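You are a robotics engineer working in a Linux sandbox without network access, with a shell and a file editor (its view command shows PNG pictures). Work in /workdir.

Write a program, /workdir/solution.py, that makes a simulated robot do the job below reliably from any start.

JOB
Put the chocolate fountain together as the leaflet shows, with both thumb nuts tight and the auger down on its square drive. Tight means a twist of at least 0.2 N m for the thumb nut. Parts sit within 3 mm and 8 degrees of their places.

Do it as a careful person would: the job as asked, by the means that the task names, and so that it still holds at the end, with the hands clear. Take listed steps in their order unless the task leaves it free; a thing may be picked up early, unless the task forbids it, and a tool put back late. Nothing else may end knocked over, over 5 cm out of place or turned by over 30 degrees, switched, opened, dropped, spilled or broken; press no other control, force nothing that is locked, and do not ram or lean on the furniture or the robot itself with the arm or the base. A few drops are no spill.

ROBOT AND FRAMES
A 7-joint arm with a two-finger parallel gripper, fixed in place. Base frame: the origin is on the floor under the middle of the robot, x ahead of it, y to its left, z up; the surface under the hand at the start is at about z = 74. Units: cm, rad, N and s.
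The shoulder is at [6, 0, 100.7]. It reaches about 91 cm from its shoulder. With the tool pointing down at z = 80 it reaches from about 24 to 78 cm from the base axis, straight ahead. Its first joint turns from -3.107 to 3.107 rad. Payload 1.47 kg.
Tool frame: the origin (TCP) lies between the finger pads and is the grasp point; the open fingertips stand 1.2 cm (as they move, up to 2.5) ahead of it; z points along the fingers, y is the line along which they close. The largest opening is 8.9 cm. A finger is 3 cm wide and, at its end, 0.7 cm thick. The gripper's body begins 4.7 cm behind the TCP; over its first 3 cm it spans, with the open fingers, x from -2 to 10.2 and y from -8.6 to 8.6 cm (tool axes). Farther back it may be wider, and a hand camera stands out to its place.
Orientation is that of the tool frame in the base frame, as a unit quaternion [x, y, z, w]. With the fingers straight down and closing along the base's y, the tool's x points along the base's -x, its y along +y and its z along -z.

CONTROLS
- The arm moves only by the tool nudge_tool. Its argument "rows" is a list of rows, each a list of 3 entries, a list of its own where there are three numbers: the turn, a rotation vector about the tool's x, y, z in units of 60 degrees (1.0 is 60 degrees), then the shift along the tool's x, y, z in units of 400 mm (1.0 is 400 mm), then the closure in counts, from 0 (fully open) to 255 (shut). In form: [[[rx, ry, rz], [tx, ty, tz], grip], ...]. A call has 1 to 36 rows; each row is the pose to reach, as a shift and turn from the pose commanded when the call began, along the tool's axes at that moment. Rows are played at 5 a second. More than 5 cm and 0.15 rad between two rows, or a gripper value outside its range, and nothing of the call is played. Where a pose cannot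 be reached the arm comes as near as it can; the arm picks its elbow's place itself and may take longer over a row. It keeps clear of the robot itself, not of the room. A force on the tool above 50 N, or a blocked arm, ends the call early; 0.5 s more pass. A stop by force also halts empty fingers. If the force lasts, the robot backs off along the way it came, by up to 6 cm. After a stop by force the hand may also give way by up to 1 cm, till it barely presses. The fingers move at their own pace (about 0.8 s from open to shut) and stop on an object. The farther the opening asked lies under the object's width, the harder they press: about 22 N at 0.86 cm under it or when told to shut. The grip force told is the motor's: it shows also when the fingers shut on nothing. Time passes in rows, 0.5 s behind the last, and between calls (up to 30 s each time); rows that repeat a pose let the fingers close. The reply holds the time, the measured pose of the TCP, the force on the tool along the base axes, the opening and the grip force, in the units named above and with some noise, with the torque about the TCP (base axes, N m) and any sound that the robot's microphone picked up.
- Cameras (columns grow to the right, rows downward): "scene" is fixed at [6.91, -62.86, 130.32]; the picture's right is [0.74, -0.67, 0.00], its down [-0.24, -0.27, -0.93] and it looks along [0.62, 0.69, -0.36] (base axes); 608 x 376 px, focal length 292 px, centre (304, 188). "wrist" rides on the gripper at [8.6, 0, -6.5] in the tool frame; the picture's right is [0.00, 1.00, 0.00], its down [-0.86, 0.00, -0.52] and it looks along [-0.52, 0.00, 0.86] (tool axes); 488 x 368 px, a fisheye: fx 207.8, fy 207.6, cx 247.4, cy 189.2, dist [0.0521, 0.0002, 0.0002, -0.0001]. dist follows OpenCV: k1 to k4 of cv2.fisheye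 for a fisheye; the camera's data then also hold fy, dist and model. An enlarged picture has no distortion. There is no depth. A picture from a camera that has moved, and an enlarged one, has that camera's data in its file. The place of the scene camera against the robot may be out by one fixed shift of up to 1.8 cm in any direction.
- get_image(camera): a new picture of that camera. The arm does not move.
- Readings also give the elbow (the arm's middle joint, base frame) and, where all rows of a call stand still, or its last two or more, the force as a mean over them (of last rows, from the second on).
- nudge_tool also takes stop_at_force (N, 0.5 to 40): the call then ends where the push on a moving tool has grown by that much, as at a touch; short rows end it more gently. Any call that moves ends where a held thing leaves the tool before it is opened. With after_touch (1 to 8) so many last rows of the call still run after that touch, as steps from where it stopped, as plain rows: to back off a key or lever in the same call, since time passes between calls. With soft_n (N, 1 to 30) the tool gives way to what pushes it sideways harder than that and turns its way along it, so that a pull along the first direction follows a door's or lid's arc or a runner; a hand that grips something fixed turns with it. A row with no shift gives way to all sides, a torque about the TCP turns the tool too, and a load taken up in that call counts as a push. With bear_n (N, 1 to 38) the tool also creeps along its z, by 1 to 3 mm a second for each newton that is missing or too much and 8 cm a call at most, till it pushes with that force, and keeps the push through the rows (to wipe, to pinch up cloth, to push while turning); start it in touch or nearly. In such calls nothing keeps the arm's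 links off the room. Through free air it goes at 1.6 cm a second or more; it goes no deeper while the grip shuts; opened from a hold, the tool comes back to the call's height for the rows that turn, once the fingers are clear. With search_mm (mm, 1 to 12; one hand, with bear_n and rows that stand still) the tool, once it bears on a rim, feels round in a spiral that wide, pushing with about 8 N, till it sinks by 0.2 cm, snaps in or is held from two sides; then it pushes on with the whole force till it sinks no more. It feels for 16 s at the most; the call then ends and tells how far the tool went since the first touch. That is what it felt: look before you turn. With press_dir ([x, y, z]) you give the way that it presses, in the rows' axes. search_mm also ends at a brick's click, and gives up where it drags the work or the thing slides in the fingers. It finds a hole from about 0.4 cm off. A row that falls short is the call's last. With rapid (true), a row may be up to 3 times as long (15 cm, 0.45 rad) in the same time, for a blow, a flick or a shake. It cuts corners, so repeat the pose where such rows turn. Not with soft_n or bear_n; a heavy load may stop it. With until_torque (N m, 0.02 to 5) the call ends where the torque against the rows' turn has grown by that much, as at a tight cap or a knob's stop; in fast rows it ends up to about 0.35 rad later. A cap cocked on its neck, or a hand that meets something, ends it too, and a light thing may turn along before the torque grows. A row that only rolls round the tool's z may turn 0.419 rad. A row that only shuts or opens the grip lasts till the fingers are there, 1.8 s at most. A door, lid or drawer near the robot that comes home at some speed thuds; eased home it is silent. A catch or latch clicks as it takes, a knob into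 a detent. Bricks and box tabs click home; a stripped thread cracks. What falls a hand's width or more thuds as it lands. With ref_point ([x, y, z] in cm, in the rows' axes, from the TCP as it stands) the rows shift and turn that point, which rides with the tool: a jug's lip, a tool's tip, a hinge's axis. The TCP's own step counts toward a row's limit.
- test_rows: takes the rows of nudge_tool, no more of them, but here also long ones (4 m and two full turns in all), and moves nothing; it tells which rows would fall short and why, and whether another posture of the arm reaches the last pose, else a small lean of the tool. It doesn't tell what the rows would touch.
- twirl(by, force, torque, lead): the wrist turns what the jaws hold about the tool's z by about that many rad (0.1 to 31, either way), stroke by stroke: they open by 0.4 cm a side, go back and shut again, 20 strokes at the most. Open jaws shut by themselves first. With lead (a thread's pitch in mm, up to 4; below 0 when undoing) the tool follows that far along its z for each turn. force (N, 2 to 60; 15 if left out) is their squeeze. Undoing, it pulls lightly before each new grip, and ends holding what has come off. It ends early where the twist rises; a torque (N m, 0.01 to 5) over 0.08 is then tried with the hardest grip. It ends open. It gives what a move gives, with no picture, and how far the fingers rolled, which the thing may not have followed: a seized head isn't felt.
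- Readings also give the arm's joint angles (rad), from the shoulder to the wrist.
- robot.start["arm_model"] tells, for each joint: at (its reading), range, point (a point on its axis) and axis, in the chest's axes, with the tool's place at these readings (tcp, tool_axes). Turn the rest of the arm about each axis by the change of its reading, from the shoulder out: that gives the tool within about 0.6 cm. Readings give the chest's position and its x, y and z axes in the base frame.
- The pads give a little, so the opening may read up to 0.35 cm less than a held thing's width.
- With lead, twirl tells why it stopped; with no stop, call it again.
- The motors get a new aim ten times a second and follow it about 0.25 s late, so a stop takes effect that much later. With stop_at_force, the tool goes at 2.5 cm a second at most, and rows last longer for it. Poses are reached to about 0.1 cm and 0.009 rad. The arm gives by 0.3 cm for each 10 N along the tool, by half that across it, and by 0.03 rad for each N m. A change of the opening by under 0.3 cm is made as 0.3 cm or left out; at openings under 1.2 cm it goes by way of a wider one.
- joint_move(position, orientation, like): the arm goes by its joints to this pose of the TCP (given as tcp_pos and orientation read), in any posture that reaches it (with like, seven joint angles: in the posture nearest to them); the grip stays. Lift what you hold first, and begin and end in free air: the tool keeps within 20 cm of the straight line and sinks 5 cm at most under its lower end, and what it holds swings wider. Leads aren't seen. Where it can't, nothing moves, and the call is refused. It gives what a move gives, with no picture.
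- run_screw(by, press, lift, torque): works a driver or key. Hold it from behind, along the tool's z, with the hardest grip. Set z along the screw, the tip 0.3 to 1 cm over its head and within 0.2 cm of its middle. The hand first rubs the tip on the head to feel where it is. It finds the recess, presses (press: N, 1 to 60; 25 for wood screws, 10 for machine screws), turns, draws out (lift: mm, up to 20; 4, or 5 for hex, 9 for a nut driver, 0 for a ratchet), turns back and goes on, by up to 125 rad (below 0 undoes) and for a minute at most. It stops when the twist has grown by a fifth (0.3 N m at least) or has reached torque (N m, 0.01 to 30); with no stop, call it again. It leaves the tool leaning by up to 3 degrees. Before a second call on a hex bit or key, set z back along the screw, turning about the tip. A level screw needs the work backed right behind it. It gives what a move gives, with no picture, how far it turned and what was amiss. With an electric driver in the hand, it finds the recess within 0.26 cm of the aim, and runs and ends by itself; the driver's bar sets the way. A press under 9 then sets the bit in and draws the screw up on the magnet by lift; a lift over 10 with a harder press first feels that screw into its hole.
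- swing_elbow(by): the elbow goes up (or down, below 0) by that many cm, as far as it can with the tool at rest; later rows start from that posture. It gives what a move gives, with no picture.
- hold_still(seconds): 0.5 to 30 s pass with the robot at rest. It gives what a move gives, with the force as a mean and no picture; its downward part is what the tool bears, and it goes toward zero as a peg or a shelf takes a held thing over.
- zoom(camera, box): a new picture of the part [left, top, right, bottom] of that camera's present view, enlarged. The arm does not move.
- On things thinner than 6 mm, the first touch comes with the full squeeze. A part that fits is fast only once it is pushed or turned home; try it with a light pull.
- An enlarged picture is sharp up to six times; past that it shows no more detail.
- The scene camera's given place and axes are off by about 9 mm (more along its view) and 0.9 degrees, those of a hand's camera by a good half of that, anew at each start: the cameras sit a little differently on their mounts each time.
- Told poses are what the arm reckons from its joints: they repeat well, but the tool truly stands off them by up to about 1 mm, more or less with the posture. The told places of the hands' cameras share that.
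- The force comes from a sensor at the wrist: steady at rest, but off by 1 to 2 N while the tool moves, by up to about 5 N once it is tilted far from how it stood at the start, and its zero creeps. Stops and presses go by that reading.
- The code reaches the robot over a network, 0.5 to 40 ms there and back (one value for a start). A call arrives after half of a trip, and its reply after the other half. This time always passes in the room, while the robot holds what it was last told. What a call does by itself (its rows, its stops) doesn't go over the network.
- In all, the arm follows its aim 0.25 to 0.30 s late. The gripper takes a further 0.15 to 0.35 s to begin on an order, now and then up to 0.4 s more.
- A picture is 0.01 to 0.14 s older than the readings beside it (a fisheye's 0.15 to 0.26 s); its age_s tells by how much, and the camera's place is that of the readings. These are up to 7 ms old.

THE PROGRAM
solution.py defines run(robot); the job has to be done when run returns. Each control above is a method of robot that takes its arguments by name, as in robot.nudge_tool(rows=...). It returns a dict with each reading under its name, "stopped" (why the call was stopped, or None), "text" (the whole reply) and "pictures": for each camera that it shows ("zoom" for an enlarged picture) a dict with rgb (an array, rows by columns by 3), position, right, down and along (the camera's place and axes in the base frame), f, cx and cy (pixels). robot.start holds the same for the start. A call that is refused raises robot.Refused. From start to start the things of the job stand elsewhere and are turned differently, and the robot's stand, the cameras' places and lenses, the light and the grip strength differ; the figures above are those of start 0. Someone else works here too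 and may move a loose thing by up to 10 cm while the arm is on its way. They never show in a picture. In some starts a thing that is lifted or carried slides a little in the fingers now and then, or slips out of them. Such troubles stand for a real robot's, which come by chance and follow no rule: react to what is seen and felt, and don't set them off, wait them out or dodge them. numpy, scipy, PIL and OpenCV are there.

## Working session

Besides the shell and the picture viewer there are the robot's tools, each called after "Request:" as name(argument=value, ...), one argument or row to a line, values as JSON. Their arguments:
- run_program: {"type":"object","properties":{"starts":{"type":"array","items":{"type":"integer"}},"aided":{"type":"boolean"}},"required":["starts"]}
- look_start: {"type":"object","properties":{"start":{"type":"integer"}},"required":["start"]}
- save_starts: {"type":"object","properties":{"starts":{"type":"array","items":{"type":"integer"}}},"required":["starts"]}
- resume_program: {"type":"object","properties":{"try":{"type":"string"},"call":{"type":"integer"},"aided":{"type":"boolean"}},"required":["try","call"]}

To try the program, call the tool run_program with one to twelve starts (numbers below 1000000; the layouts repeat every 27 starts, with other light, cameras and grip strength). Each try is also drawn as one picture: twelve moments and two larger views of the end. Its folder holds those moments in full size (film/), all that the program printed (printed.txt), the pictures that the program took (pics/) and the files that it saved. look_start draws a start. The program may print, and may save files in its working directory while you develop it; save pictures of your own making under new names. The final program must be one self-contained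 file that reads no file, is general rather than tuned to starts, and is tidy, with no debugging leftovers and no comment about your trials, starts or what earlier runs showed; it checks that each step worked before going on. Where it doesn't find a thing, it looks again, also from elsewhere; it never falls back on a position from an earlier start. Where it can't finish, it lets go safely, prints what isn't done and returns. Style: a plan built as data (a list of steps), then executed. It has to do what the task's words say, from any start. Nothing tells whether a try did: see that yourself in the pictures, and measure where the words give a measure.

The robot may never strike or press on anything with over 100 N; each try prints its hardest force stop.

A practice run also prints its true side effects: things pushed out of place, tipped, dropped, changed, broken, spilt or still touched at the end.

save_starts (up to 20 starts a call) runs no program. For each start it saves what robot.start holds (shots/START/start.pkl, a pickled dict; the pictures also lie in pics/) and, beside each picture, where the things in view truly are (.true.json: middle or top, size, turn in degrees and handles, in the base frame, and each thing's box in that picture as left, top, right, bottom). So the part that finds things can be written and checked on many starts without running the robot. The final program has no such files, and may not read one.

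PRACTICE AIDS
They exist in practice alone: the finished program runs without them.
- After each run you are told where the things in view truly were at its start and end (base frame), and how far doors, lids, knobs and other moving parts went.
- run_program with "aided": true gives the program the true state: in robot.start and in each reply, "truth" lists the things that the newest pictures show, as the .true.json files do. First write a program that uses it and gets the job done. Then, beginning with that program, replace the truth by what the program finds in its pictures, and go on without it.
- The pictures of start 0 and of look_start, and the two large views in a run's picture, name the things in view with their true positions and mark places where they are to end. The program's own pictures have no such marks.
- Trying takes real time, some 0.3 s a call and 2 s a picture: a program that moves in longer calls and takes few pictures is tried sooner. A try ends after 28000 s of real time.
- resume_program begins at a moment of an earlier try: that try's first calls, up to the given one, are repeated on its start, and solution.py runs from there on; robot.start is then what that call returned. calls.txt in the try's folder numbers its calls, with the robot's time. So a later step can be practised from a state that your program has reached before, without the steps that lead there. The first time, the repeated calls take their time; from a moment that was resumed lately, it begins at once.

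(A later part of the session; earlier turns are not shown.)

Request:
run_program(
  starts=[0,1,2,4,5,7,13,15],
  aided=true,
)

```text
start 0: the program ran to its end; ended at 124 s after 55 calls; force stops 0; side effects: cf foot is still touched; picture: runs/017_start0/film.png
truly, at the start (base frame, cm): fountain base middle [52.8, 9.6, 78.9], turned -85.0 degrees; column bracket middle [61.2, -14.8, 75.8], turned -114.0 degrees; white auger middle [71.5, -9.5, 84.5], turned -95.0 degrees; steel column middle [73.6, 7.9, 82.5], turned -155.0 degrees; large tier middle [65.0, 35.0, 75.4], turned -79.0 degrees; black spacer middle [49.5, -7.9, 74.9], turned -74.0 degrees; medium tier middle [48.6, 30.3, 75.4], turned -86.0 degrees; black spacer middle [42.8, -10.6, 74.9], turned -78.0 degrees; small tier middle [46.3, -20.8, 75.4], turned -69.0 degrees; steel crown middle [51.4, 42.6, 75.5], turned -74.0 degrees; thumb nut middle [36.7, 34.1, 75.0], turned -175.0 degrees; thumb nut middle [37.6, 14.2, 75.0], turned 159.0 degrees; silver trophy middle [53.5, -30.0, 78.4], turned -85.0 degrees; auger holder middle [71.5, -9.5, 75.5], turned -95.0 degrees
truly, at the end (base frame, cm): fountain base middle [52.8, 9.6, 78.9], turned -85.0 degrees; column bracket middle [61.0, -14.8, 100.3], turned -114.0 degrees; white auger middle [71.5, -9.5, 84.5], turned -95.0 degrees; steel column middle [73.6, 7.9, 82.5], turned -155.0 degrees; large tier middle [65.0, 35.0, 75.4], turned -79.0 degrees; black spacer middle [49.5, -7.9, 74.9], turned -74.0 degrees; medium tier middle [48.6, 30.3, 75.4], turned -86.0 degrees; black spacer middle [42.8, -10.6, 74.9], turned -78.0 degrees; small tier middle [46.3, -20.8, 75.4], turned -69.0 degrees; steel crown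 middle [51.4, 42.6, 75.5], turned -74.0 degrees; thumb nut middle [36.7, 34.1, 75.0], turned -175.0 degrees; thumb nut middle [37.6, 14.2, 75.0], turned 159.0 degrees; auger holder middle [71.5, -9.5, 75.5], turned -95.0 degrees; silver trophy middle [53.5, -30.0, 78.4], turned -85.0 degrees
    return _nx.concatenate(arrs, 0, dtype=dtype, casting=casting)
           ~~~~~~~~~~~~~~~^^^^^^^^^^^^^^^^^^^^^^^^^^^^^^^^^^^^^^^
ValueError: need at least one array to concatenate

start 1: the program ran to its end; ended at 2483 s after 879 calls; force stops 0; side effects: none; picture: runs/017_start1/film.png
truly, at the start (base frame, cm): fountain base middle [63.4, 13.1, 78.9], turned 96.0 degrees; column bracket middle [59.7, -7.9, 75.8], turned -82.0 degrees; white auger middle [67.8, -9.3, 84.5], turned -85.0 degrees; steel column middle [71.4, -24.7, 82.5], turned -152.0 degrees; large tier middle [63.7, 39.1, 75.4], turned -88.0 degrees; black spacer middle [50.0, -5.7, 74.9], turned -132.0 degrees; medium tier middle [42.3, 12.5, 75.4], turned 59.0 degrees; black spacer middle [42.6, -3.1, 74.9], turned 94.0 degrees; small tier middle [43.2, -22.1, 75.4], turned -40.0 degrees; steel crown middle [51.1, 42.7, 75.5], turned -96.0 degrees; thumb nut middle [44.6, 38.0, 75.0], turned -98.0 degrees; thumb nut middle [50.2, 27.6, 75.0], turned 10.0 degrees
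truly, at the end (base frame, cm): fountain base middle [63.4, 13.0, 78.9], turned 95.0 degrees; column bracket middle [63.5, 13.0, 83.2], turned -84.0 degrees; white auger middle [74.6, -18.1, 75.3], turned 124.0 degrees; steel column middle [71.4, -24.8, 82.5], turned -152.0 degrees; large tier middle [63.7, 39.1, 75.4], turned -88.0 degrees; black spacer middle [50.0, -5.7, 74.9], turned -132.0 degrees; medium tier middle [42.3, 12.5, 75.4], turned 59.0 degrees; black spacer middle [42.6, -3.1, 74.9], turned 94.0 degrees; small tier middle [43.2, -22.1, 75.4], turned -40.0 degrees; steel crown middle [51.1, 42.7, 75.5], turned -96.0 degrees; thumb nut middle [62.8, 19.0, 82.9], turned -46.0 degrees; thumb nut middle [64.0, 7.0, 82.9], turned -36.0 degrees
thumb nut: the fingers did not close on it
thumb nut: practice drop
auger: it slipped out of the fingers
auger: there is no way to take it
auger: there is no way to take it
auger: there is no way to take it
auger: there is no way to take it
auger: there is no way to take it
Not fitted: auger, column, large tier, spacer, medium tier, spacer, small tier, crown

start 2: the program ran to its end; ended at 2027 s after 747 calls; force stops 0; side effects: cf spacer1 on the floor; picture: runs/017_start2/film.png
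truly, at the start (base frame, cm): fountain base middle [67.1, 1.7, 78.9], turned 88.0 degrees; column bracket middle [70.2, -23.8, 75.8], turned -85.0 degrees; white auger middle [79.3, -17.8, 84.5], turned -100.0 degrees; steel column middle [85.2, -8.3, 82.5], turned -46.0 degrees; large tier middle [71.2, 24.0, 75.4], turned -87.0 degrees; black spacer middle [59.4, -16.1, 74.9], turned -110.0 degrees; medium tier middle [55.1, 23.0, 75.4], turned -91.0 degrees; black spacer middle [50.5, -6.4, 74.9], turned -12.0 degrees; small tier middle [56.1, -26.4, 75.4], turned -77.0 degrees; steel crown middle [65.2, 35.7, 75.5], turned -86.0 degrees; thumb nut middle [46.7, 36.2, 75.0], turned -110.0 degrees; thumb nut middle [51.4, 1.7, 75.0], turned 67.0 degrees; silver trophy middle [59.6, -37.4, 78.4], turned -89.0 degrees
truly, at the end (base frame, cm): fountain base middle [67.0, 1.6, 78.9], turned 88.0 degrees; column bracket middle [67.0, 1.7, 83.2], turned -92.0 degrees; white auger middle [67.0, 1.7, 91.3], turned -91.0 degrees; steel column middle [67.1, 1.7, 91.5], turned -26.0 degrees; large tier middle [67.1, 1.7, 88.0], turned -108.0 degrees; black spacer middle [67.2, 1.6, 90.3], turned -92.0 degrees; medium tier middle [67.1, 1.8, 92.6], turned -81.0 degrees; small tier middle [56.1, -26.4, 75.4], turned -77.0 degrees; steel crown middle [65.2, 35.7, 75.5], turned -86.0 degrees; thumb nut middle [67.3, 7.6, 82.9], turned -168.0 degrees; thumb nut middle [66.8, -4.4, 82.9], turned 2.0 degrees; silver trophy middle [59.6, -37.4, 78.4], turned -89.0 degrees
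spacer: practice drop
spacer: practice drop
spacer: there is no way to take it
spacer: there is no way to take it
spacer: there is no way to take it
spacer: there is no way to take it
spacer: there is no way to take it
Not fitted: spacer, small tier, crown

start 4: the program ran to its end; ended at 1357 s after 443 calls; force stops 0; side effects: none; picture: runs/017_start4/film.png
truly, at the start (base frame, cm): fountain base middle [52.6, -2.7, 78.9], turned 70.0 degrees; column bracket middle [60.1, -29.6, 75.8], turned -87.0 degrees; white auger middle [72.0, -16.4, 84.5], turned -69.0 degrees; steel column middle [73.5, -38.3, 82.5], turned 71.0 degrees; large tier middle [71.0, 19.7, 75.4], turned 4.0 degrees; black spacer middle [48.5, -25.2, 74.9], turned -28.0 degrees; medium tier middle [73.9, -2.8, 75.4], turned 176.0 degrees; black spacer middle [60.8, -45.7, 74.9], turned -134.0 degrees; small tier middle [42.7, -35.9, 75.4], turned 144.0 degrees; steel crown middle [56.5, 21.5, 75.5], turned 178.0 degrees; thumb nut middle [51.6, 32.3, 75.0], turned -125.0 degrees; thumb nut middle [48.6, 24.2, 75.0], turned 63.0 degrees; silver trophy middle [52.5, -44.8, 78.4], turned -97.0 degrees; auger holder middle [72.0, -16.4, 75.5], turned -69.0 degrees
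truly, at the end (base frame, cm): fountain base middle [52.6, -2.7, 78.9], turned 70.0 degrees; column bracket middle [52.7, -2.7, 83.2], turned -110.0 degrees; white auger middle [52.6, -2.7, 91.3], turned -20.0 degrees; steel column middle [73.4, -38.4, 82.5], turned 71.0 degrees; large tier middle [71.0, 19.7, 75.4], turned 4.0 degrees; black spacer middle [48.5, -25.2, 74.9], turned -28.0 degrees; medium tier middle [73.9, -2.8, 75.4], turned 176.0 degrees; black spacer middle [60.8, -45.7, 74.9], turned -134.0 degrees; small tier middle [42.7, -35.9, 75.4], turned 144.0 degrees; steel crown middle [56.5, 21.5, 75.5], turned 178.0 degrees; thumb nut middle [54.7, 2.9, 82.9], turned -176.0 degrees; thumb nut middle [50.6, -8.3, 82.9], turned -40.0 degrees
column: the hand was stopped on its way
column: the hand was stopped on its way
column: the hand was stopped on its way
column: the hand was stopped on its way up
column: the hand was stopped on its way up
column: the hand was stopped on its way up
Not fitted: column, large tier, spacer, medium tier, spacer, small tier, crown

start 5: the program ran to its end; ended at 123 s after 55 calls; force stops 0; side effects: cf foot is still touched; picture: runs/017_start5/film.png
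truly, at the start (base frame, cm): fountain base middle [52.6, 5.7, 78.9], turned 88.0 degrees; column bracket middle [62.4, -31.3, 75.8], turned 1.0 degrees; white auger middle [64.0, -15.4, 84.5], turned -89.0 degrees; steel column middle [73.9, -16.5, 82.5], turned -53.0 degrees; large tier middle [69.6, 32.3, 75.4], turned -119.0 degrees; black spacer middle [50.2, -13.1, 74.9], turned -72.0 degrees; medium tier middle [44.2, 25.6, 75.4], turned -94.0 degrees; black spacer middle [38.8, -11.8, 74.9], turned 69.0 degrees; small tier middle [42.0, -22.7, 75.4], turned 78.0 degrees; steel crown middle [45.6, 37.7, 75.5], turned -122.0 degrees; thumb nut middle [37.6, 44.4, 75.0], turned -48.0 degrees; thumb nut middle [36.2, 7.9, 75.0], turned -46.0 degrees
truly, at the end (base frame, cm): fountain base middle [52.6, 5.7, 78.9], turned 88.0 degrees; column bracket middle [61.6, -30.7, 100.3], turned 1.0 degrees; white auger middle [64.0, -15.4, 84.5], turned -89.0 degrees; steel column middle [73.9, -16.5, 82.5], turned -53.0 degrees; large tier middle [69.6, 32.3, 75.4], turned -119.0 degrees; black spacer middle [50.2, -13.1, 74.9], turned -72.0 degrees; medium tier middle [44.2, 25.6, 75.4], turned -94.0 degrees; black spacer middle [38.8, -11.8, 74.9], turned 69.0 degrees; small tier middle [42.0, -22.7, 75.4], turned 78.0 degrees; steel crown middle [45.6, 37.7, 75.5], turned -122.0 degrees; thumb nut middle [37.6, 44.4, 75.0], turned -48.0 degrees; thumb nut middle [36.2, 7.9, 75.0], turned -46.0 degrees; silver trophy middle [49.2, -32.9, 78.4], turned -92.0 degrees; auger holder middle [64.0, -15.4, 75.5], turned -89.0 degrees; green t-shirt middle [49.9, -59.1, 76.6], its own corners (two of the hem, then the upper outer ends) [[51.6, -59.9, 74.1], [48.4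, -54.0, 74.1], [46.4, -50.3, 74.5], [56.2, -66.6, 74.1]], the middle of its top edge [50.3, -47.6, 74.1], 24% lying open
    return _nx.concatenate(arrs, 0, dtype=dtype, casting=casting)
           ~~~~~~~~~~~~~~~^^^^^^^^^^^^^^^^^^^^^^^^^^^^^^^^^^^^^^^
ValueError: need at least one array to concatenate

start 7: the program ran to its end; ended at 1036 s after 539 calls; force stops 0; side effects: none; picture: runs/017_start7/film.png
truly, at the start (base frame, cm): fountain base middle [51.9, 15.4, 78.9], turned -83.0 degrees; column bracket middle [73.2, -19.0, 75.8], turned -62.0 degrees; white auger middle [69.2, -4.5, 84.5], turned -54.0 degrees; steel column middle [66.6, 25.9, 82.5], turned 68.0 degrees; large tier middle [63.5, 38.5, 75.4], turned 1.0 degrees; black spacer middle [70.7, 6.0, 74.9], turned 129.0 degrees; medium tier middle [45.8, 36.4, 75.4], turned 2.0 degrees; black spacer middle [43.5, -17.0, 74.9], turned 40.0 degrees; small tier middle [49.3, -5.4, 75.4], turned -56.0 degrees; steel crown middle [51.0, 49.9, 75.5], turned -86.0 degrees; thumb nut middle [39.9, 51.3, 75.0], turned 84.0 degrees; thumb nut middle [33.4, 46.6, 75.0], turned -145.0 degrees; auger holder middle [69.2, -4.5, 75.5], turned -54.0 degrees; silver trophy middle [53.9, -24.2, 78.4], turned -83.0 degrees
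truly, at the end (base frame, cm): fountain base middle [51.9, 15.4, 78.9], turned -83.0 degrees; column bracket middle [52.0, 15.4, 83.2], turned -83.0 degrees; white auger middle [69.2, -4.5, 84.5], turned -54.0 degrees; steel column middle [66.6, 25.9, 82.5], turned 68.0 degrees; large tier middle [63.5, 38.5, 75.4], turned 1.0 degrees; black spacer middle [70.7, 6.0, 74.9], turned 129.0 degrees; medium tier middle [45.8, 36.4, 75.4], turned 2.0 degrees; black spacer middle [43.5, -17.0, 74.9], turned 40.0 degrees; small tier middle [49.3, -5.4, 75.4], turned -56.0 degrees; steel crown middle [51.0, 49.9, 75.5], turned -86.0 degrees; thumb nut middle [39.9, 51.3, 75.0], turned 84.0 degrees; thumb nut middle [54.0, -24.2, 75.0], turned 87.0 degrees; silver trophy middle [56.6, -26.3, 78.4], turned -86.0 degrees; auger holder middle [69.2, -4.5, 75.5], turned -54.0 degrees
thumb nut: practice drop
thumb nut: the fingers did not close on it
thumb nut: it slipped out of the fingers
thumb nut: it slipped out of the fingers
thumb nut: it slipped out of the fingers
thumb nut: the fingers did not close on it
Not fitted: thumb nut, thumb nut, auger, column, large tier, spacer, medium tier, spacer, small tier, crown

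start 13: the program ran to its end; ended at 2111 s after 771 calls; force stops 0; side effects: none; picture: runs/017_start13/film.png
truly, at the start (base frame, cm): fountain base middle [46.4, 2.5, 78.9], turned 80.0 degrees; column bracket middle [49.9, -23.4, 75.8], turned -78.0 degrees; white auger middle [60.3, -15.7, 84.5], turned -93.0 degrees; steel column middle [65.9, -29.1, 82.5], turned 70.0 degrees; large tier middle [56.7, 27.8, 75.4], turned -76.0 degrees; black spacer middle [64.6, -3.4, 74.9], turned 111.0 degrees; medium tier middle [38.5, 26.7, 75.4], turned -100.0 degrees; black spacer middle [66.5, 11.2, 74.9], turned -160.0 degrees; small tier middle [40.0, -19.1, 75.4], turned 88.0 degrees; steel crown middle [42.4, 38.4, 75.5], turned -83.0 degrees; thumb nut middle [35.4, 37.2, 75.0], turned -127.0 degrees; thumb nut middle [54.1, 40.1, 75.0], turned -115.0 degrees; auger holder middle [60.3, -15.7, 75.5], turned -93.0 degrees; silver trophy middle [46.6, -37.3, 78.4], turned -89.0 degrees
truly, at the end (base frame, cm): fountain base middle [46.4, 2.5, 78.9], turned 80.0 degrees; white auger middle [46.3, 2.4, 91.3], turned -100.0 degrees; steel column middle [46.4, 2.4, 91.5], turned 101.0 degrees; large tier middle [46.4, 2.4, 88.0], turned -99.0 degrees; medium tier middle [46.4, 2.3, 92.6], turned -130.0 degrees; small tier middle [46.4, 2.5, 97.2], turned 121.0 degrees; steel crown middle [46.5, 2.4, 100.3], turned 160.0 degrees; thumb nut middle [47.4, 8.4, 82.9], turned -169.0 degrees; auger holder middle [60.3, -15.7, 75.5], turned -93.0 degrees
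spacer: the hand was stopped on its way
crown: practice drop
The fountain is assembled.

start 15: the program ran to its end; ended at 1992 s after 701 calls; force stops 0; side effects: none; picture: runs/017_start15/film.png
truly, at the start (base frame, cm): fountain base middle [53.1, 17.8, 78.9], turned -89.0 degrees; column bracket middle [65.7, -7.5, 75.8], turned -105.0 degrees; white auger middle [70.8, 11.5, 84.5], turned -103.0 degrees; steel column middle [65.0, -21.6, 82.5], turned -173.0 degrees; large tier middle [63.9, 48.9, 75.4], turned 171.0 degrees; black spacer middle [55.9, -2.9, 74.9], turned 150.0 degrees; medium tier middle [47.8, 38.7, 75.4], turned -78.0 degrees; black spacer middle [46.8, -3.7, 74.9], turned -3.0 degrees; small tier middle [48.8, -18.7, 75.4], turned -174.0 degrees; steel crown middle [47.5, 54.3, 75.5], turned 152.0 degrees; thumb nut middle [71.1, 31.3, 75.0], turned -161.0 degrees; thumb nut middle [38.8, 52.3, 75.0], turned 152.0 degrees
truly, at the end (base frame, cm): fountain base middle [53.2, 17.6, 78.9], turned -90.0 degrees; column bracket middle [53.2, 17.6, 83.2], turned -90.0 degrees; white auger middle [53.2, 17.6, 91.3], turned -175.0 degrees; steel column middle [65.0, -21.5, 82.5], turned -173.0 degrees; large tier middle [63.9, 48.9, 75.4], turned 171.0 degrees; black spacer middle [55.3, -0.9, 74.9], turned 153.0 degrees; medium tier middle [47.8, 38.7, 75.4], turned -78.0 degrees; black spacer middle [46.8, -3.6, 74.9], turned -3.0 degrees; small tier middle [48.7, -18.8, 75.4], turned -174.0 degrees; steel crown middle [47.5, 54.3, 75.5], turned 152.0 degrees; thumb nut middle [53.1, 11.6, 82.9], turned 102.0 degrees; thumb nut middle [53.2, 23.6, 82.9], turned 103.0 degrees
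auger: practice drop
column: the hand was stopped on its way
column: the hand was stopped on its way
column: the hand was stopped on its way
column: the hand was stopped on its way
column: the hand was stopped on its way
column: the hand was stopped on its way
Not fitted: column, large tier, spacer, medium tier, spacer, small tier, crown
```

```bash
cd /workdir/runs; for s in 4 15 13; do echo == $s; grep -E "SETBACK|STOP|BLOCKED|BEAR|TOUCH|POSTURE|DROP|strokes|set down|cpu|REFUSED|PLAN (col|aug|crown)" 017_start$s/notes.txt | cut -c1-330 | head -24; done; grep -B12 ValueError 017_start0/notes.txt | grep File
```

```text
== 4
strokes 26
strokes 26
PLAN auger True 1.80 1.60 [ 68. -14.  95.  57.  25.] [ 47.  -4. 102.  94.  25.] 0.00
PLAN column True 4.30 1.60 [ 77. -30.  90.  40.  30.] [46. -4. 99. 44. 30.] 0.00
POSTURE 302 nudge_tool 1008.4 hover column [60.98, -32.02, 120.98] q[-0.698, 0.712, 0.028, 0.412, 0.391, 1.784, 2.176] F[-0.5, -0.2, -1.5] w3.81 ['out of reach, approached as far as the arm can: row 3 (row 3: the arm is stretched; short by 0.2 cm and 0.087 rad)']
STOP  [ 5.9   1.56 -0.06] [-0.5, -0.2, -1.5] [ 60.98 -32.02 120.98]
SETBACK column the hand was stopped on its way 1008.40
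REFUSED 360 joint_move it found no way there; nothing moved
REFUSED joint_move [ 30.     2.61 108.     0.     0.  ]
POSTURE 363 nudge_tool 1164.0 examine column [-11.61, 30.36, 108.02] q[2.763, -0.511, -0.506, 2.126, -0.237, 1.473, 2.843] F[-0.2, 0.0, -0.3] w8.87 ["out of reach, approached as far as the arm can: row 9 (row 9: the arm would meet the robot's body; short by 0.8 cm and 0.0 rad)"]
STOP  [ 8.25 15.15  0.02] [-0.2, 0.0, -0.3] [-11.61  30.36 108.02]
SETBACK column the hand was stopped on its way 1164.00
REFUSED 432 joint_move it found no way there; nothing moved
REFUSED joint_move [ 30.     2.69 108.     0.     0.  ]
POSTURE 435 nudge_tool 1349.9 examine column [10.63, 29.54, 108.02] q[-1.096, -1.792, 0.307, 2.021, 0.958, 2.773, 1.489] F[-0.2, -0.1, -0.2] w8.87 ["out of reach, approached as far as the arm can: row 3 (row 3: the arm would meet the robot's body; short by 2.9 cm and 0.105 rad)"]
STOP  [31.64 16.48  0.02] [-0.2, -0.1, -0.2] [ 10.63  29.54 108.02]
SETBACK column the hand was stopped on its way 1349.90
POSTURE 436 nudge_tool 1350.7 examine column [10.64, 29.54, 108.35] q[-1.096, -1.78, 0.307, 2.009, 0.955, 2.773, 1.491] F[-0.2, -0.5, -0.7] w8.87 ["out of reach, approached as far as the arm can: row 1 (row 1: the arm would meet the robot's body; short by 2.6 cm and 0.0 rad)"]
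STOP  [-0.01 -0.1  -2.65] [-0.2, -0.5, -0.7] [ 10.64  29.54 108.35]
POSTURE 437 swing_elbow 1351.5 examine column [10.64, 29.54, 108.34] q[-1.096, -1.78, 0.307, 2.009, 0.955, 2.773, 1.491] F[-0.1, -0.5, -0.6] w8.87 ['out of reach, approached as far as the arm can: row 1']
SETBACK column the hand was stopped on its way up 1351.50
POSTURE 438 nudge_tool 1352.3 examine column [10.64, 29.54, 108.34] q[-1.096, -1.78, 0.307, 2.009, 0.955, 2.773, 1.491] F[-0.2, -0.5, -0.8] w8.87 ["out of reach, approached as far as the arm can: row 1 (row 1: the arm would meet the robot's body; short by 2.7 cm and 0.0 rad)"]
STOP  [-0.02 -0.1  -2.66] [-0.2, -0.5, -0.8] [ 10.64  29.54 108.34]
POSTURE 439 swing_elbow 1353.2 examine column [10.64, 29.54, 108.34] q[-1.096, -1.78, 0.307, 2.009, 0.955, 2.773, 1.491] F[-0.3, -0.6, -0.8] w8.87 ['out of reach, approached as far as the arm can: row 1']
== 15
BLOCKED [ 0.01 -0.08  0.45]
BEAR {}  [-0.04  0.04 -0.  ] [-3.5, -0.9, 7.7]
BLOCKED [-0.   -0.07  0.42]
BEAR {'search_mm': 4}  [-0.23 -0.16 -0.47] [3.3, -8.4, 4.1]
STOP  [-0.25  0.72 -0.23] [0.1, 0.2, -0.1] [52.87 12.56 85.85]
strokes 26
BLOCKED [ 0.02 -0.    0.41]
BEAR {}  [-0.01 -0.03 -0.45] [-0.9, -1.3, 4.2]
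strokes 26
PLAN auger True 1.60 1.60 [66. 10. 95. 70. 25.] [ 50.  20. 102.  70.  25.] 0.00
POSTURE 280 nudge_tool 980.8 hover auger [46.54, -18.4, 85.13] q[1.023, -0.878, -1.833, 2.409, 0.412, 0.616, -2.021] F[-0.1, -1.4, -0.4] w1.27 []
POSTURE 281 nudge_tool 983.5 hover auger [46.46, -18.39, 85.16] q[1.019, -0.88, -1.833, 2.409, 0.41, 0.618, -2.025] F[-0.1, -1.4, -0.2] w7.97 []
DROP auger [ 46.52 -18.45  85.14   3.93  -1.08]
SETBACK auger practice drop 983.50
POSTURE 282 nudge_tool 986.3 hover auger [46.5, -18.41, 115.66] q[0.565, -0.7, -1.103, 2.087, 0.464, 1.112, -1.464] F[-0.1, -1.7, 0.3] w7.97 []
POSTURE 283 nudge_tool 988.5 hover auger [46.52, -18.4, 115.55] q[0.565, -0.702, -1.103, 2.091, 0.464, 1.11, -1.466] F[-0.1, -1.4, 0.0] w8.88 []
PLAN auger True 20.50 1.60 [ 37. -13.  77. 202. -45.] [ 49.  22. 102. 298.  45.] 0.00
POSTURE 364 nudge_tool 1217.8 examine auger [42.28, -8.18, 84.31] q[0.997, -0.731, -1.351, 3.046, 0.518, -0.482, -1.255] F[0.3, -0.5, -0.2] w2.93 []
POSTURE 368 nudge_tool 1219.5 hover auger [42.28, -8.18, 84.31] q[0.997, -0.731, -1.349, 3.046, 0.518, -0.482, -1.255] F[0.2, -0.5, -0.1] w2.93 []
POSTURE 369 nudge_tool 1222.5 hover auger [42.22, -8.12, 79.82] q[1.29, -0.878, -1.752, 3.018, 0.361, -0.698, -1.323] F[0.2, -0.6, -0.1] w2.93 []
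POSTURE 370 nudge_tool 1224.4 hover auger [42.27, -8.11, 77.29] q[1.395, -0.979, -1.92, 2.985, 0.284, -0.789, -1.374] F[0.3, -0.6, -0.1] w2.93 []
POSTURE 371 nudge_tool 1226.6 hover auger [42.27, -8.11, 77.29] q[1.395, -0.979, -1.92, 2.985, 0.284, -0.789, -1.374] F[0.4, -0.7, 0.0] w1.27 []
POSTURE 372 nudge_tool 1228.4 hover auger [42.19, -8.07, 79.74] q[1.293, -0.881, -1.756, 3.018, 0.365, -0.703, -1.328] F[0.4, -0.5, -0.6] w1.27 []
POSTURE 373 nudge_tool 1230.0 hover auger [42.26, -8.12, 84.25] q[0.993, -0.719, -1.354, 3.049, 0.489, -0.48, -1.229] F[0.2, -0.6, -0.4] w1.27 []
== 13
strokes 26
strokes 26
PLAN auger True 1.70 1.60 [ 56. -17.  95.  83.  25.] [ 40.   3. 102.  57.  25.] 0.00
PLAN column True 3.50 1.60 [ 67. -27.  90.  87.  30.] [40.  2. 99. 88. 30.] 0.00
POSTURE 413 nudge_tool 1302.1 hover spacer [63.11, 14.82, 111.13] q[0.518, 0.887, -0.04, 0.4, -0.6, 2.082, -1.342] F[0.4, -0.2, 0.5] w4.68 ['out of reach, approached as far as the arm can: row 4 (row 4: the arm is stretched; short by 1.1 cm and 0.105 rad)']
STOP  [ 17.6  -10.25  -0.11] [0.4, -0.2, 0.5] [ 63.11  14.82 111.13]
SETBACK spacer the hand was stopped on its way 1302.10
PLAN crown True 3.20 1.60 [ 53.  47.  78. 273.  45.] [ 40.   5. 103. 275.  45.] 0.00
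DROP crown [36.76 35.15 83.15  2.09 -0.53]
SETBACK crown practice drop 1660.20
PLAN crown False 27.00 1.60 [ 44.  33.  78.  87. -62.] [ 48.  41.  77. 229.  38.] 0.00
PLAN crown True 3.40 1.60 [ 46.  40.  78. 260.  45.] [ 40.   4. 103. 266.  45.] 0.00
set down [-0.02  0.06  0.11]
PLAN crown True 17.60 1.60 [ 45.  36.  78. 238. -35.] [ 41.   4. 103. 246.  45.] 0.00
cpu 611.99 322 MB
  File "solution.py", line 1388, in carry
  File "solution.py", line 1611, in hook
  File "solution.py", line 958, in path_costs
```

```bash
cd /workdir/runs; sed -n '298,303p' <(cat 017_start4/moves.txt | awk '$1>=296 && $1<=306') ; awk '$1>=296 && $1<=308' 017_start4/moves.txt | cut -c1-200; sed -n '/SETBACK column/,$p' 017_start4/notes.txt | grep -E "cands|examined|found|SURVEY" | cut -c1-260 | head -8; echo; sed -n '/PLAN column/,$p' 017_start15/notes.txt | grep -vE "^found|NOZOOM" | cut -c1-300 | head -12; awk '$1>=409 && $1<=414' 017_start13/moves.txt | cut -c1-150; grep "PLAN spacer" 017_start13/notes.txt
```

```text
296 nudge_tool 996.9 hover column [72.93, -38.36, 89.78] q[-0.62, 0.918, 0.028, 1.023, 0.447, 0.873, 2.124] F[-0.4, -0.1, 0.0] w5.36 []
297 nudge_tool 999.3 hover column [72.91, -38.4, 89.86] q[-0.621, 0.916, 0.03, 1.023, 0.45, 0.871, 2.122] F[0.1, 0.0, 2.5] w3.81 []
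298 nudge_tool 1001.1 hover column [72.9, -38.38, 92.3] q[-0.618, 0.897, 0.019, 0.99, 0.442, 0.922, 2.147] F[-0.5, -0.3, -1.7] w3.81 []
299 nudge_tool 1002.6 hover column [72.92, -38.38, 96.79] q[-0.616, 0.885, 0.005, 0.887, 0.424, 1.03, 2.194] F[-0.5, -0.2, -1.6] w3.81 []
300 nudge_tool 1004.2 hover column [70.29, -36.9, 103.81] q[-0.616, 0.707, -0.01, 0.991, 0.422, 1.098, 2.215] F[-0.4, -0.2, -1.5] w3.81 []
301 nudge_tool 1006.6 hover column [61.61, -31.95, 121.05] q[-0.627, 0.386, -0.045, 0.997, 0.407, 1.403, 2.304] F[-0.1, -0.1, -1.6] w3.81 []
302 nudge_tool 1008.4 hover column [60.98, -32.02, 120.98] q[-0.698, 0.712, 0.028, 0.412, 0.391, 1.784, 2.176] F[-0.5, -0.2, -1.5] w3.81 ['out of reach, approached as far as the arm can: row 3 (row 3:
303 nudge_tool 1010.4 hover column [60.98, -32.02, 120.97] q[-0.698, 0.712, 0.03, 0.412, 0.391, 1.784, 2.176] F[-0.6, 0.1, -1.8] w3.81 []
304 nudge_tool 1024.8 hover column [72.78, -38.44, 92.23] q[-0.564, 0.894, -0.086, 0.995, 0.541, 0.937, 2.101] F[-0.2, -0.3, -1.5] w3.81 []
305 nudge_tool 1026.8 hover column [72.81, -38.48, 89.87] q[-0.564, 0.916, -0.079, 1.023, 0.555, 0.892, 2.077] F[-0.6, 0.1, 0.5] w3.81 []
306 nudge_tool 1028.9 hover column [72.83, -38.44, 89.77] q[-0.56, 0.909, -0.08, 1.037, 0.553, 0.878, 2.072] F[-0.1, 0.1, -0.1] w5.42 []
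307 nudge_tool 1031.5 hover column [67.21, -35.17, 111.01] q[-0.548, 0.572, -0.145, 1.007, 0.483, 1.229, 2.218] F[-0.7, 0.1, -0.3] w5.42 []
308 nudge_tool 1033.9 hover column [67.2, -35.19, 110.99] q[-0.55, 0.572, -0.145, 1.007, 0.483, 1.23, 2.218] F[-0.4, -0.1, -0.5] w8.87 []
cands column [([73.0, -38.0, 82.0], 0, 0.71), ([15.0, 5.0, 76.0], 92, 0.36), ([15.0, 6.0, 76.0], 92, 0.28), ([15.0, 2.0, 76.0], 92, 0.27), ([71.0, -16.0, 82.0], 0, 0.16)]
examined [ 73.4 -38.4  82.5] [(0, 0.82), (0, 0.82), (0, 0.1), (92, 0.1), (92, 0.11)]
REFUSED 360 joint_move it found no way there; nothing moved
cands column [([73.0, -38.0, 82.0], 0, 0.7), ([15.0, -1.0, 76.0], 92, 0.33), ([15.0, 5.0, 76.0], 92, 0.3), ([15.0, 1.0, 76.0], 92, 0.28), ([71.0, -16.0, 82.0], 0, 0.17)]
examined [ 73.4 -38.2  82.5] [(0, 0.81), (0, 0.81), (0, 0.1), (92, 0.12), (92, 0.11)]
examined [15.14 -1.49 76.1 ] [(92, 0.14), (0, 0.08), (0, 0.08), (92, 0.17), (92, 0.18)]
REFUSED 432 joint_move it found no way there; nothing moved

PLAN column True 3.20 1.60 [ 63. -21.  90.  71.  30.] [50. 20. 99. 70. 30.] 0.00
hover column 0.72 [-0.04  0.03  0.03] y-0.0 t0
width -0.08
POSTURE 414 nudge_tool 1312.1 hover column [58.36, -19.87, 120.96] q[-0.55, 0.677, -0.021, 0.387, 0.452, 2.084, 1.655] F[0.3, -0.5, -2.0] w3.68 ['out of reach, approached as far as the arm can: row 3 (row 3: the arm is stretched; short by 0.1 cm and 0.052 rad)']
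STOP  [ 7.   -2.73 -0.09] [0.3, -0.5, -2.0] [ 58.36 -19.87 120.96]
SETBACK column the hand was stopped on its way 1312.10
width -0.12
cands column [([65.0, -21.0, 82.0], 0, 0.71), ([15.0, 3.0, 76.0], 92, 0.34), ([15.0, 2.0, 76.0], 92, 0.32), ([72.0, -72.0, 76.0], 92, 0.24), ([49.0, -19.0, 82.0], 0, 0.18)]
examined [ 65.  -21.4  82.5] [(0, 0.82), (0, 0.82), (0, 0.12), (92, 0.12), (92, 0.14)]
REFUSED 472 joint_move it found no way there; nothing moved
REFUSED joint_move [ 30.     2.39 108.     0.     0.  ]
POSTURE 474 nudge_tool 1462.6 examine column [-8.16, 28.75, 107.95] q[2.489, -0.572, -0.335, 2.206, -0.176, 1.487, 2.889] F[0.5, -0.1, -0.2] w8.83 ["out of reach, approached as far as the arm can: row 13 (row 13: the arm would meet the robot's body; short by 1.1 cm and 0.0 rad)"]
409 nudge_tool 1294.8 hover spacer [66.27, 12.09, 79.55] q[0.452, 0.784, -0.016, 1.536, -0.888, 1.114, -0.951] F[0.6, -0.1, 0.5] w4.68 []
410 nudge_tool 1296.3 hover spacer [66.26, 12.08, 84.02] q[0.452, 0.705, -0.007, 1.536, -0.862, 1.173, -1.005] F[0.6, -0.3, 0.3] w4.68 []
411 nudge_tool 1297.9 hover spacer [66.24, 11.99, 91.04] q[0.452, 0.6, 0.003, 1.511, -0.831, 1.267, -1.101] F[0.7, 0.0, 0.4] w4.68 []
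412 nudge_tool 1300.3 hover spacer [66.28, 12.05, 111.23] q[0.482, 0.522, 0.009, 1.101, -0.782, 1.635, -1.431] F[0.6, 0.0, 0.6] w4.68 []
413 nudge_tool 1302.1 hover spacer [63.11, 14.82, 111.13] q[0.518, 0.887, -0.04, 0.4, -0.6, 2.082, -1.342] F[0.4, -0.2, 0.5] w4.68 ['out of reach, app
414 nudge_tool 1303.9 hover spacer [63.12, 14.84, 111.15] q[0.52, 0.871, -0.047, 0.428, -0.592, 2.07, -1.337] F[0.4, -0.2, 0.5] w4.68 []
PLAN spacer True 13.80 1.60 [ 59.  -4.  77. 114.  45.] [40.  2. 93. 88. 45.] 0.00
PLAN spacer True 9.60 1.60 [ 61.  11.  77. 279.  45.] [ 40.   5.  97. 275.  45.] 0.00
PLAN spacer True 9.60 1.60 [ 61.  11.  77. 279.  45.] [ 40.   5.  97. 275.  45.] 0.00
```

```bash
cd /workdir/runs; for s in 7 1 2; do echo == $s; sed -n '/SETBACK/,$p' 017_start$s/notes.txt | grep -E "SETBACK|STOP|BLOCKED|BEAR|TOUCH|DROP|set down|cpu|REFUSED|PLAN.*False|examined|found|width -?[1-9]" | cut -c1-200 | head -32; done
```

```text
== 7
SETBACK thumb nut practice drop 205.30
examined [ 51.  -20.6  75. ] [(180, 0.71), (0, 0.67), (0, -0.01), (90, 0.26), (90, 0.27), (180, 0.71), (180, 0.03)]
examined [10.2 -3.2 75. ] [(180, 0.04), (0, 0.06), (0, 0.04), (90, 0.1), (90, 0.1), (180, 0.08), (180, 0.05)]
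examined [55.04  9.1  82.65] [(90, 0.06), (0, 0.02), (0, 0.05), (90, 0.06), (90, 0.04), (180, 0.04), (180, 0.05)]
found thumb nut 0.71 180 [ 0.04 -0.07  0.15] y0.0 t180
PLAN thumb nut False 33.70 1.60 [ 48. -24.  77. 159. -45.] [ 63. -19.  77.  89.  45.] 0.00
width -2.50
SETBACK thumb nut the fingers did not close on it 385.40
examined [ 51.8 -21.6  75. ] [(180, 0.7), (0, 0.62), (0, 0.07), (90, 0.24), (90, 0.27), (180, 0.7), (180, 0.08)]
examined [ 56.2 -57.8  75. ] [(0, 0.07), (0, 0.11), (0, 0.05), (90, 0.18), (90, 0.14), (180, 0.11), (180, 0.07)]
examined [11.47 -1.04 75.25] [(90, 0.12), (0, 0.12), (0, 0.1), (90, 0.09), (90, 0.08), (180, 0.08), (180, 0.03)]
found thumb nut 0.70 180 [ 0.05 -0.1   0.14] y0.0 t180
PLAN thumb nut False 34.60 1.60 [ 49. -24.  77. 159. -45.] [ 63. -19.  77.  89.  45.] 3.00
STOP stopped in row 3: the held thing left the tool; the commanded pose is now the measured one [0.03 0.05 0.02] [-2.0, -0.4, 0.4] [ 50.53 -20.08  77.23]
SETBACK thumb nut it slipped out of the fingers 557.40
examined [ 52.4 -22.4  75. ] [(180, 0.71), (0, 0.56), (0, 0.04), (90, 0.28), (90, 0.27), (180, 0.71), (180, 0.06)]
examined [11.47 -1.04 75.25] [(90, 0.11), (0, 0.12), (0, 0.08), (90, 0.1), (90, 0.08), (180, 0.08), (180, 0.05)]
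examined [52.46  9.35 83.31] [(0, 0.05), (0, 0.06), (0, 0.07), (90, 0.06), (90, 0.1), (180, 0.04), (180, 0.05)]
found thumb nut 0.71 180 [-0.02 -0.09  0.15] y-0.0 t180
PLAN thumb nut False 35.30 1.60 [ 50. -25.  77. 160. -45.] [ 63. -19.  77.  89.  45.] 3.00
STOP stopped in row 4: the held thing left the tool; the commanded pose is now the measured one [0.01 0.01 0.01] [-2.0, -0.3, 0.1] [ 50.93 -20.93  77.23]
SETBACK thumb nut it slipped out of the fingers 735.20
examined [ 53. -23.  75.] [(180, 0.69), (0, 0.62), (0, 0.05), (90, 0.31), (90, 0.2), (180, 0.69), (180, 0.08)]
examined [ 67.16 -58.    75.25] [(90, 0.0), (0, 0.0), (0, 0.0), (90, 0.0), (90, 0.0), (180, 0.0), (180, 0.0)]
examined [50.29 22.7  82.65] [(90, 0.06), (0, -0.01), (0, 0.01), (90, 0.08), (90, 0.04), (180, 0.09), (180, 0.01)]
found thumb nut 0.69 180 [ 0.02 -0.05  0.19] y-0.0 t180
PLAN thumb nut False 36.40 1.60 [ 51. -26.  77. 161. -45.] [ 54. -14.  77. 284.  45.] 3.00
STOP stopped in row 6: the held thing left the tool; the commanded pose is now the measured one [-0.02 -0.04  0.05] [-2.9, 0.0, 1.3] [ 51.57 -21.72  77.31]
SETBACK thumb nut it slipped out of the fingers 885.10
examined [ 53.6 -23.6  75. ] [(180, 0.72), (0, 0.61), (0, 0.06), (90, 0.26), (90, 0.25), (180, 0.72), (180, 0.03)]
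examined [ 56.2 -57.8  75. ] [(0, 0.04), (0, 0.1), (0, 0.06), (90, 0.15), (90, 0.13), (180, 0.1), (180, 0.06)]
examined [ 67.16 -58.    75.25] [(90, 0.0), (0, 0.0), (0, 0.0), (90, 0.0), (90, 0.0), (180, 0.0), (180, 0.0)]
== 1
SETBACK thumb nut the fingers did not close on it 184.10
examined [45.8 31.  75. ] [(0, 0.75), (0, 0.75), (0, 0.73), (90, 0.21), (90, 0.15), (180, 0.3), (180, 0.11)]
examined [10.2 -3.4 75. ] [(180, 0.05), (0, 0.1), (0, 0.07), (90, 0.12), (90, 0.05), (180, 0.05), (180, 0.1)]
examined [56.99 10.03 82.65] [(90, 0.03), (0, 0.04), (0, 0.01), (90, 0.06), (90, 0.05), (180, 0.02), (180, 0.02)]
found thumb nut 0.75 0 [ 0.13 -0.06  0.15] y-0.0 t0
DROP thumb nut [44.21 30.03 80.76  2.62 -1.01]
SETBACK thumb nut practice drop 770.70
examined [38.  25.8 75. ] [(0, 0.38), (0, 0.38), (0, 0.35), (90, 0.57), (90, 0.3), (180, 0.25), (180, 0.21)]
examined [66.79  7.11 82.65] [(90, 0.05), (0, 0.17), (0, 0.01), (90, 0.2), (90, 0.07), (180, 0.11), (180, 0.06)]
examined [10.2 -3.2 75. ] [(180, 0.03), (0, 0.09), (0, 0.06), (90, 0.11), (90, 0.1), (180, 0.05), (180, 0.06)]
found thumb nut 0.57 90 [-0.46  0.08  0.12] y-0.0 t90
PLAN thumb nut False 7.40 1.60 [ 42.  37.  77. 124.  28.] [ 49.  38.  77. 102. -62.] 0.00
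set down [-0.04  0.03 -0.25]
STOP stopped in row 6: the held thing left the tool; the commanded pose is now the measured one [ 1.28 -7.56 -0.06] [-0.1, -0.8, 0.8] [ 64.44   4.88 115.5 ]
SETBACK auger it slipped out of the fingers 1403.00
width -1.30
examined [ 74.75 -18.27  75.35] [(90, 0.53), (0, 0.01), (0, 0.06), (90, 0.49), (90, 0.35), (90, 0.37), (90, 0.44), (90, 0.32), (90, 0.35), (90, 0.42), (90, 0.37), (90, 0.53), (90, 0.29)]
examined [51.7  13.3  75.35] [(90, 0.11), (0, 0.08), (0, 0.09), (90, 0.15), (90, 0.13), (90, 0.15), (90, 0.11), (90, 0.13), (90, 0.15), (90, 0.15), (90, 0.13), (90, 0.14), (90, 0.05)]
examined [59.52 -7.69 75.35] [(90, 0.12), (0, 0.06), (0, 0.02), (90, 0.09), (90, 0.08), (90, 0.09), (90, 0.07), (90, 0.06), (90, 0.1), (90, 0.1), (90, 0.08), (90, 0.09), (90, 0.08)]
found auger 0.53 90 [ 0.13 -0.19  0.18] y-0.3 t90
SETBACK auger there is no way to take it 1590.90
examined [ 74.75 -18.27  75.35] [(90, 0.54), (0, 0.02), (0, 0.05), (90, 0.5), (90, 0.39), (90, 0.43), (90, 0.43), (90, 0.31), (90, 0.36), (90, 0.43), (90, 0.37), (90, 0.57), (90, 0.29)]
examined [51.7  13.3  75.35] [(90, 0.1), (0, 0.09), (0, 0.08), (90, 0.11), (90, 0.13), (90, 0.18), (90, 0.13), (90, 0.15), (90, 0.13), (90, 0.16), (90, 0.14), (90, 0.14), (90, 0.07)]
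examined [58.45 -9.51 75.35] [(90, 0.05), (0, 0.13), (0, 0.04), (90, 0.09), (90, 0.1), (90, 0.1), (90, 0.09), (90, 0.07), (90, 0.07), (90, 0.1), (90, 0.07), (90, 0.06), (90, 0.09)]
found auger 0.57 90 [ 0.02 -0.16 -0.08] y0.2 t90
SETBACK auger there is no way to take it 1806.30
examined [ 74.75 -18.27  75.35] [(90, 0.56), (0, 0.05), (0, 0.01), (90, 0.52), (90, 0.4), (90, 0.43), (90, 0.42), (90, 0.31), (90, 0.37), (90, 0.48), (90, 0.36), (90, 0.53), (90, 0.35)]
examined [51.7  13.7  75.35] [(90, 0.11), (0, 0.09), (0, 0.07), (90, 0.16), (90, 0.14), (90, 0.18), (90, 0.14), (90, 0.15), (90, 0.15), (90, 0.13), (90, 0.16), (90, 0.13), (90, 0.05)]
examined [59.52 -7.69 75.35] [(90, 0.1), (0, 0.07), (0, 0.03), (90, 0.08), (90, 0.08), (90, 0.1), (90, 0.08), (90, 0.06), (90, 0.09), (90, 0.08), (90, 0.09), (90, 0.08), (90, 0.09)]
found auger 0.56 90 [ 0.02 -0.16 -0.05] y0.4 t90
SETBACK auger there is no way to take it 2021.50
examined [ 74.75 -18.27  75.35] [(90, 0.55), (0, 0.03), (0, -0.0), (90, 0.5), (90, 0.36), (90, 0.39), (90, 0.43), (90, 0.3), (90, 0.36), (90, 0.45), (90, 0.36), (90, 0.57), (90, 0.36)]
== 2
SETBACK spacer practice drop 1158.00
examined [44.57 32.55 76.27] [(90, 0.79), (0, 0.13), (0, 0.07), (90, 0.76), (90, 0.78)]
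examined [73.1   0.08 83.67] [(90, 0.27), (0, 0.33), (0, 0.22), (90, 0.38), (90, 0.33)]
examined [ 52.4 -61.   74.9] [(0, 0.12), (0, 0.12), (0, 0.11), (90, 0.13), (90, 0.13)]
found spacer 0.79 90 [ 0.03 -0.12  0.11] y-0.0 t90
DROP spacer [48.32 34.68 81.84  2.36 -1.08]
SETBACK spacer practice drop 1478.00
examined [72.02  0.86 82.3 ] [(0, 0.36), (0, 0.19), (0, 0.36), (90, 0.15), (90, 0.15)]
examined [ 55.63 -68.87  76.27] [(90, 0.0), (0, 0.0), (0, 0.0), (90, 0.0), (90, 0.0)]
examined [ 52.4 -61.   74.9] [(0, 0.13), (0, 0.13), (0, 0.09), (90, 0.11), (90, 0.14)]
found spacer 0.36 0 [ 4.71 -0.49 -8.  ] y0.0 t0
SETBACK spacer there is no way to take it 1609.60
SETBACK spacer there is no way to take it 1703.20
SETBACK spacer there is no way to take it 1801.30
SETBACK spacer there is no way to take it 1899.10
SETBACK spacer there is no way to take it 1996.60
cpu 714.46 294 MB
```

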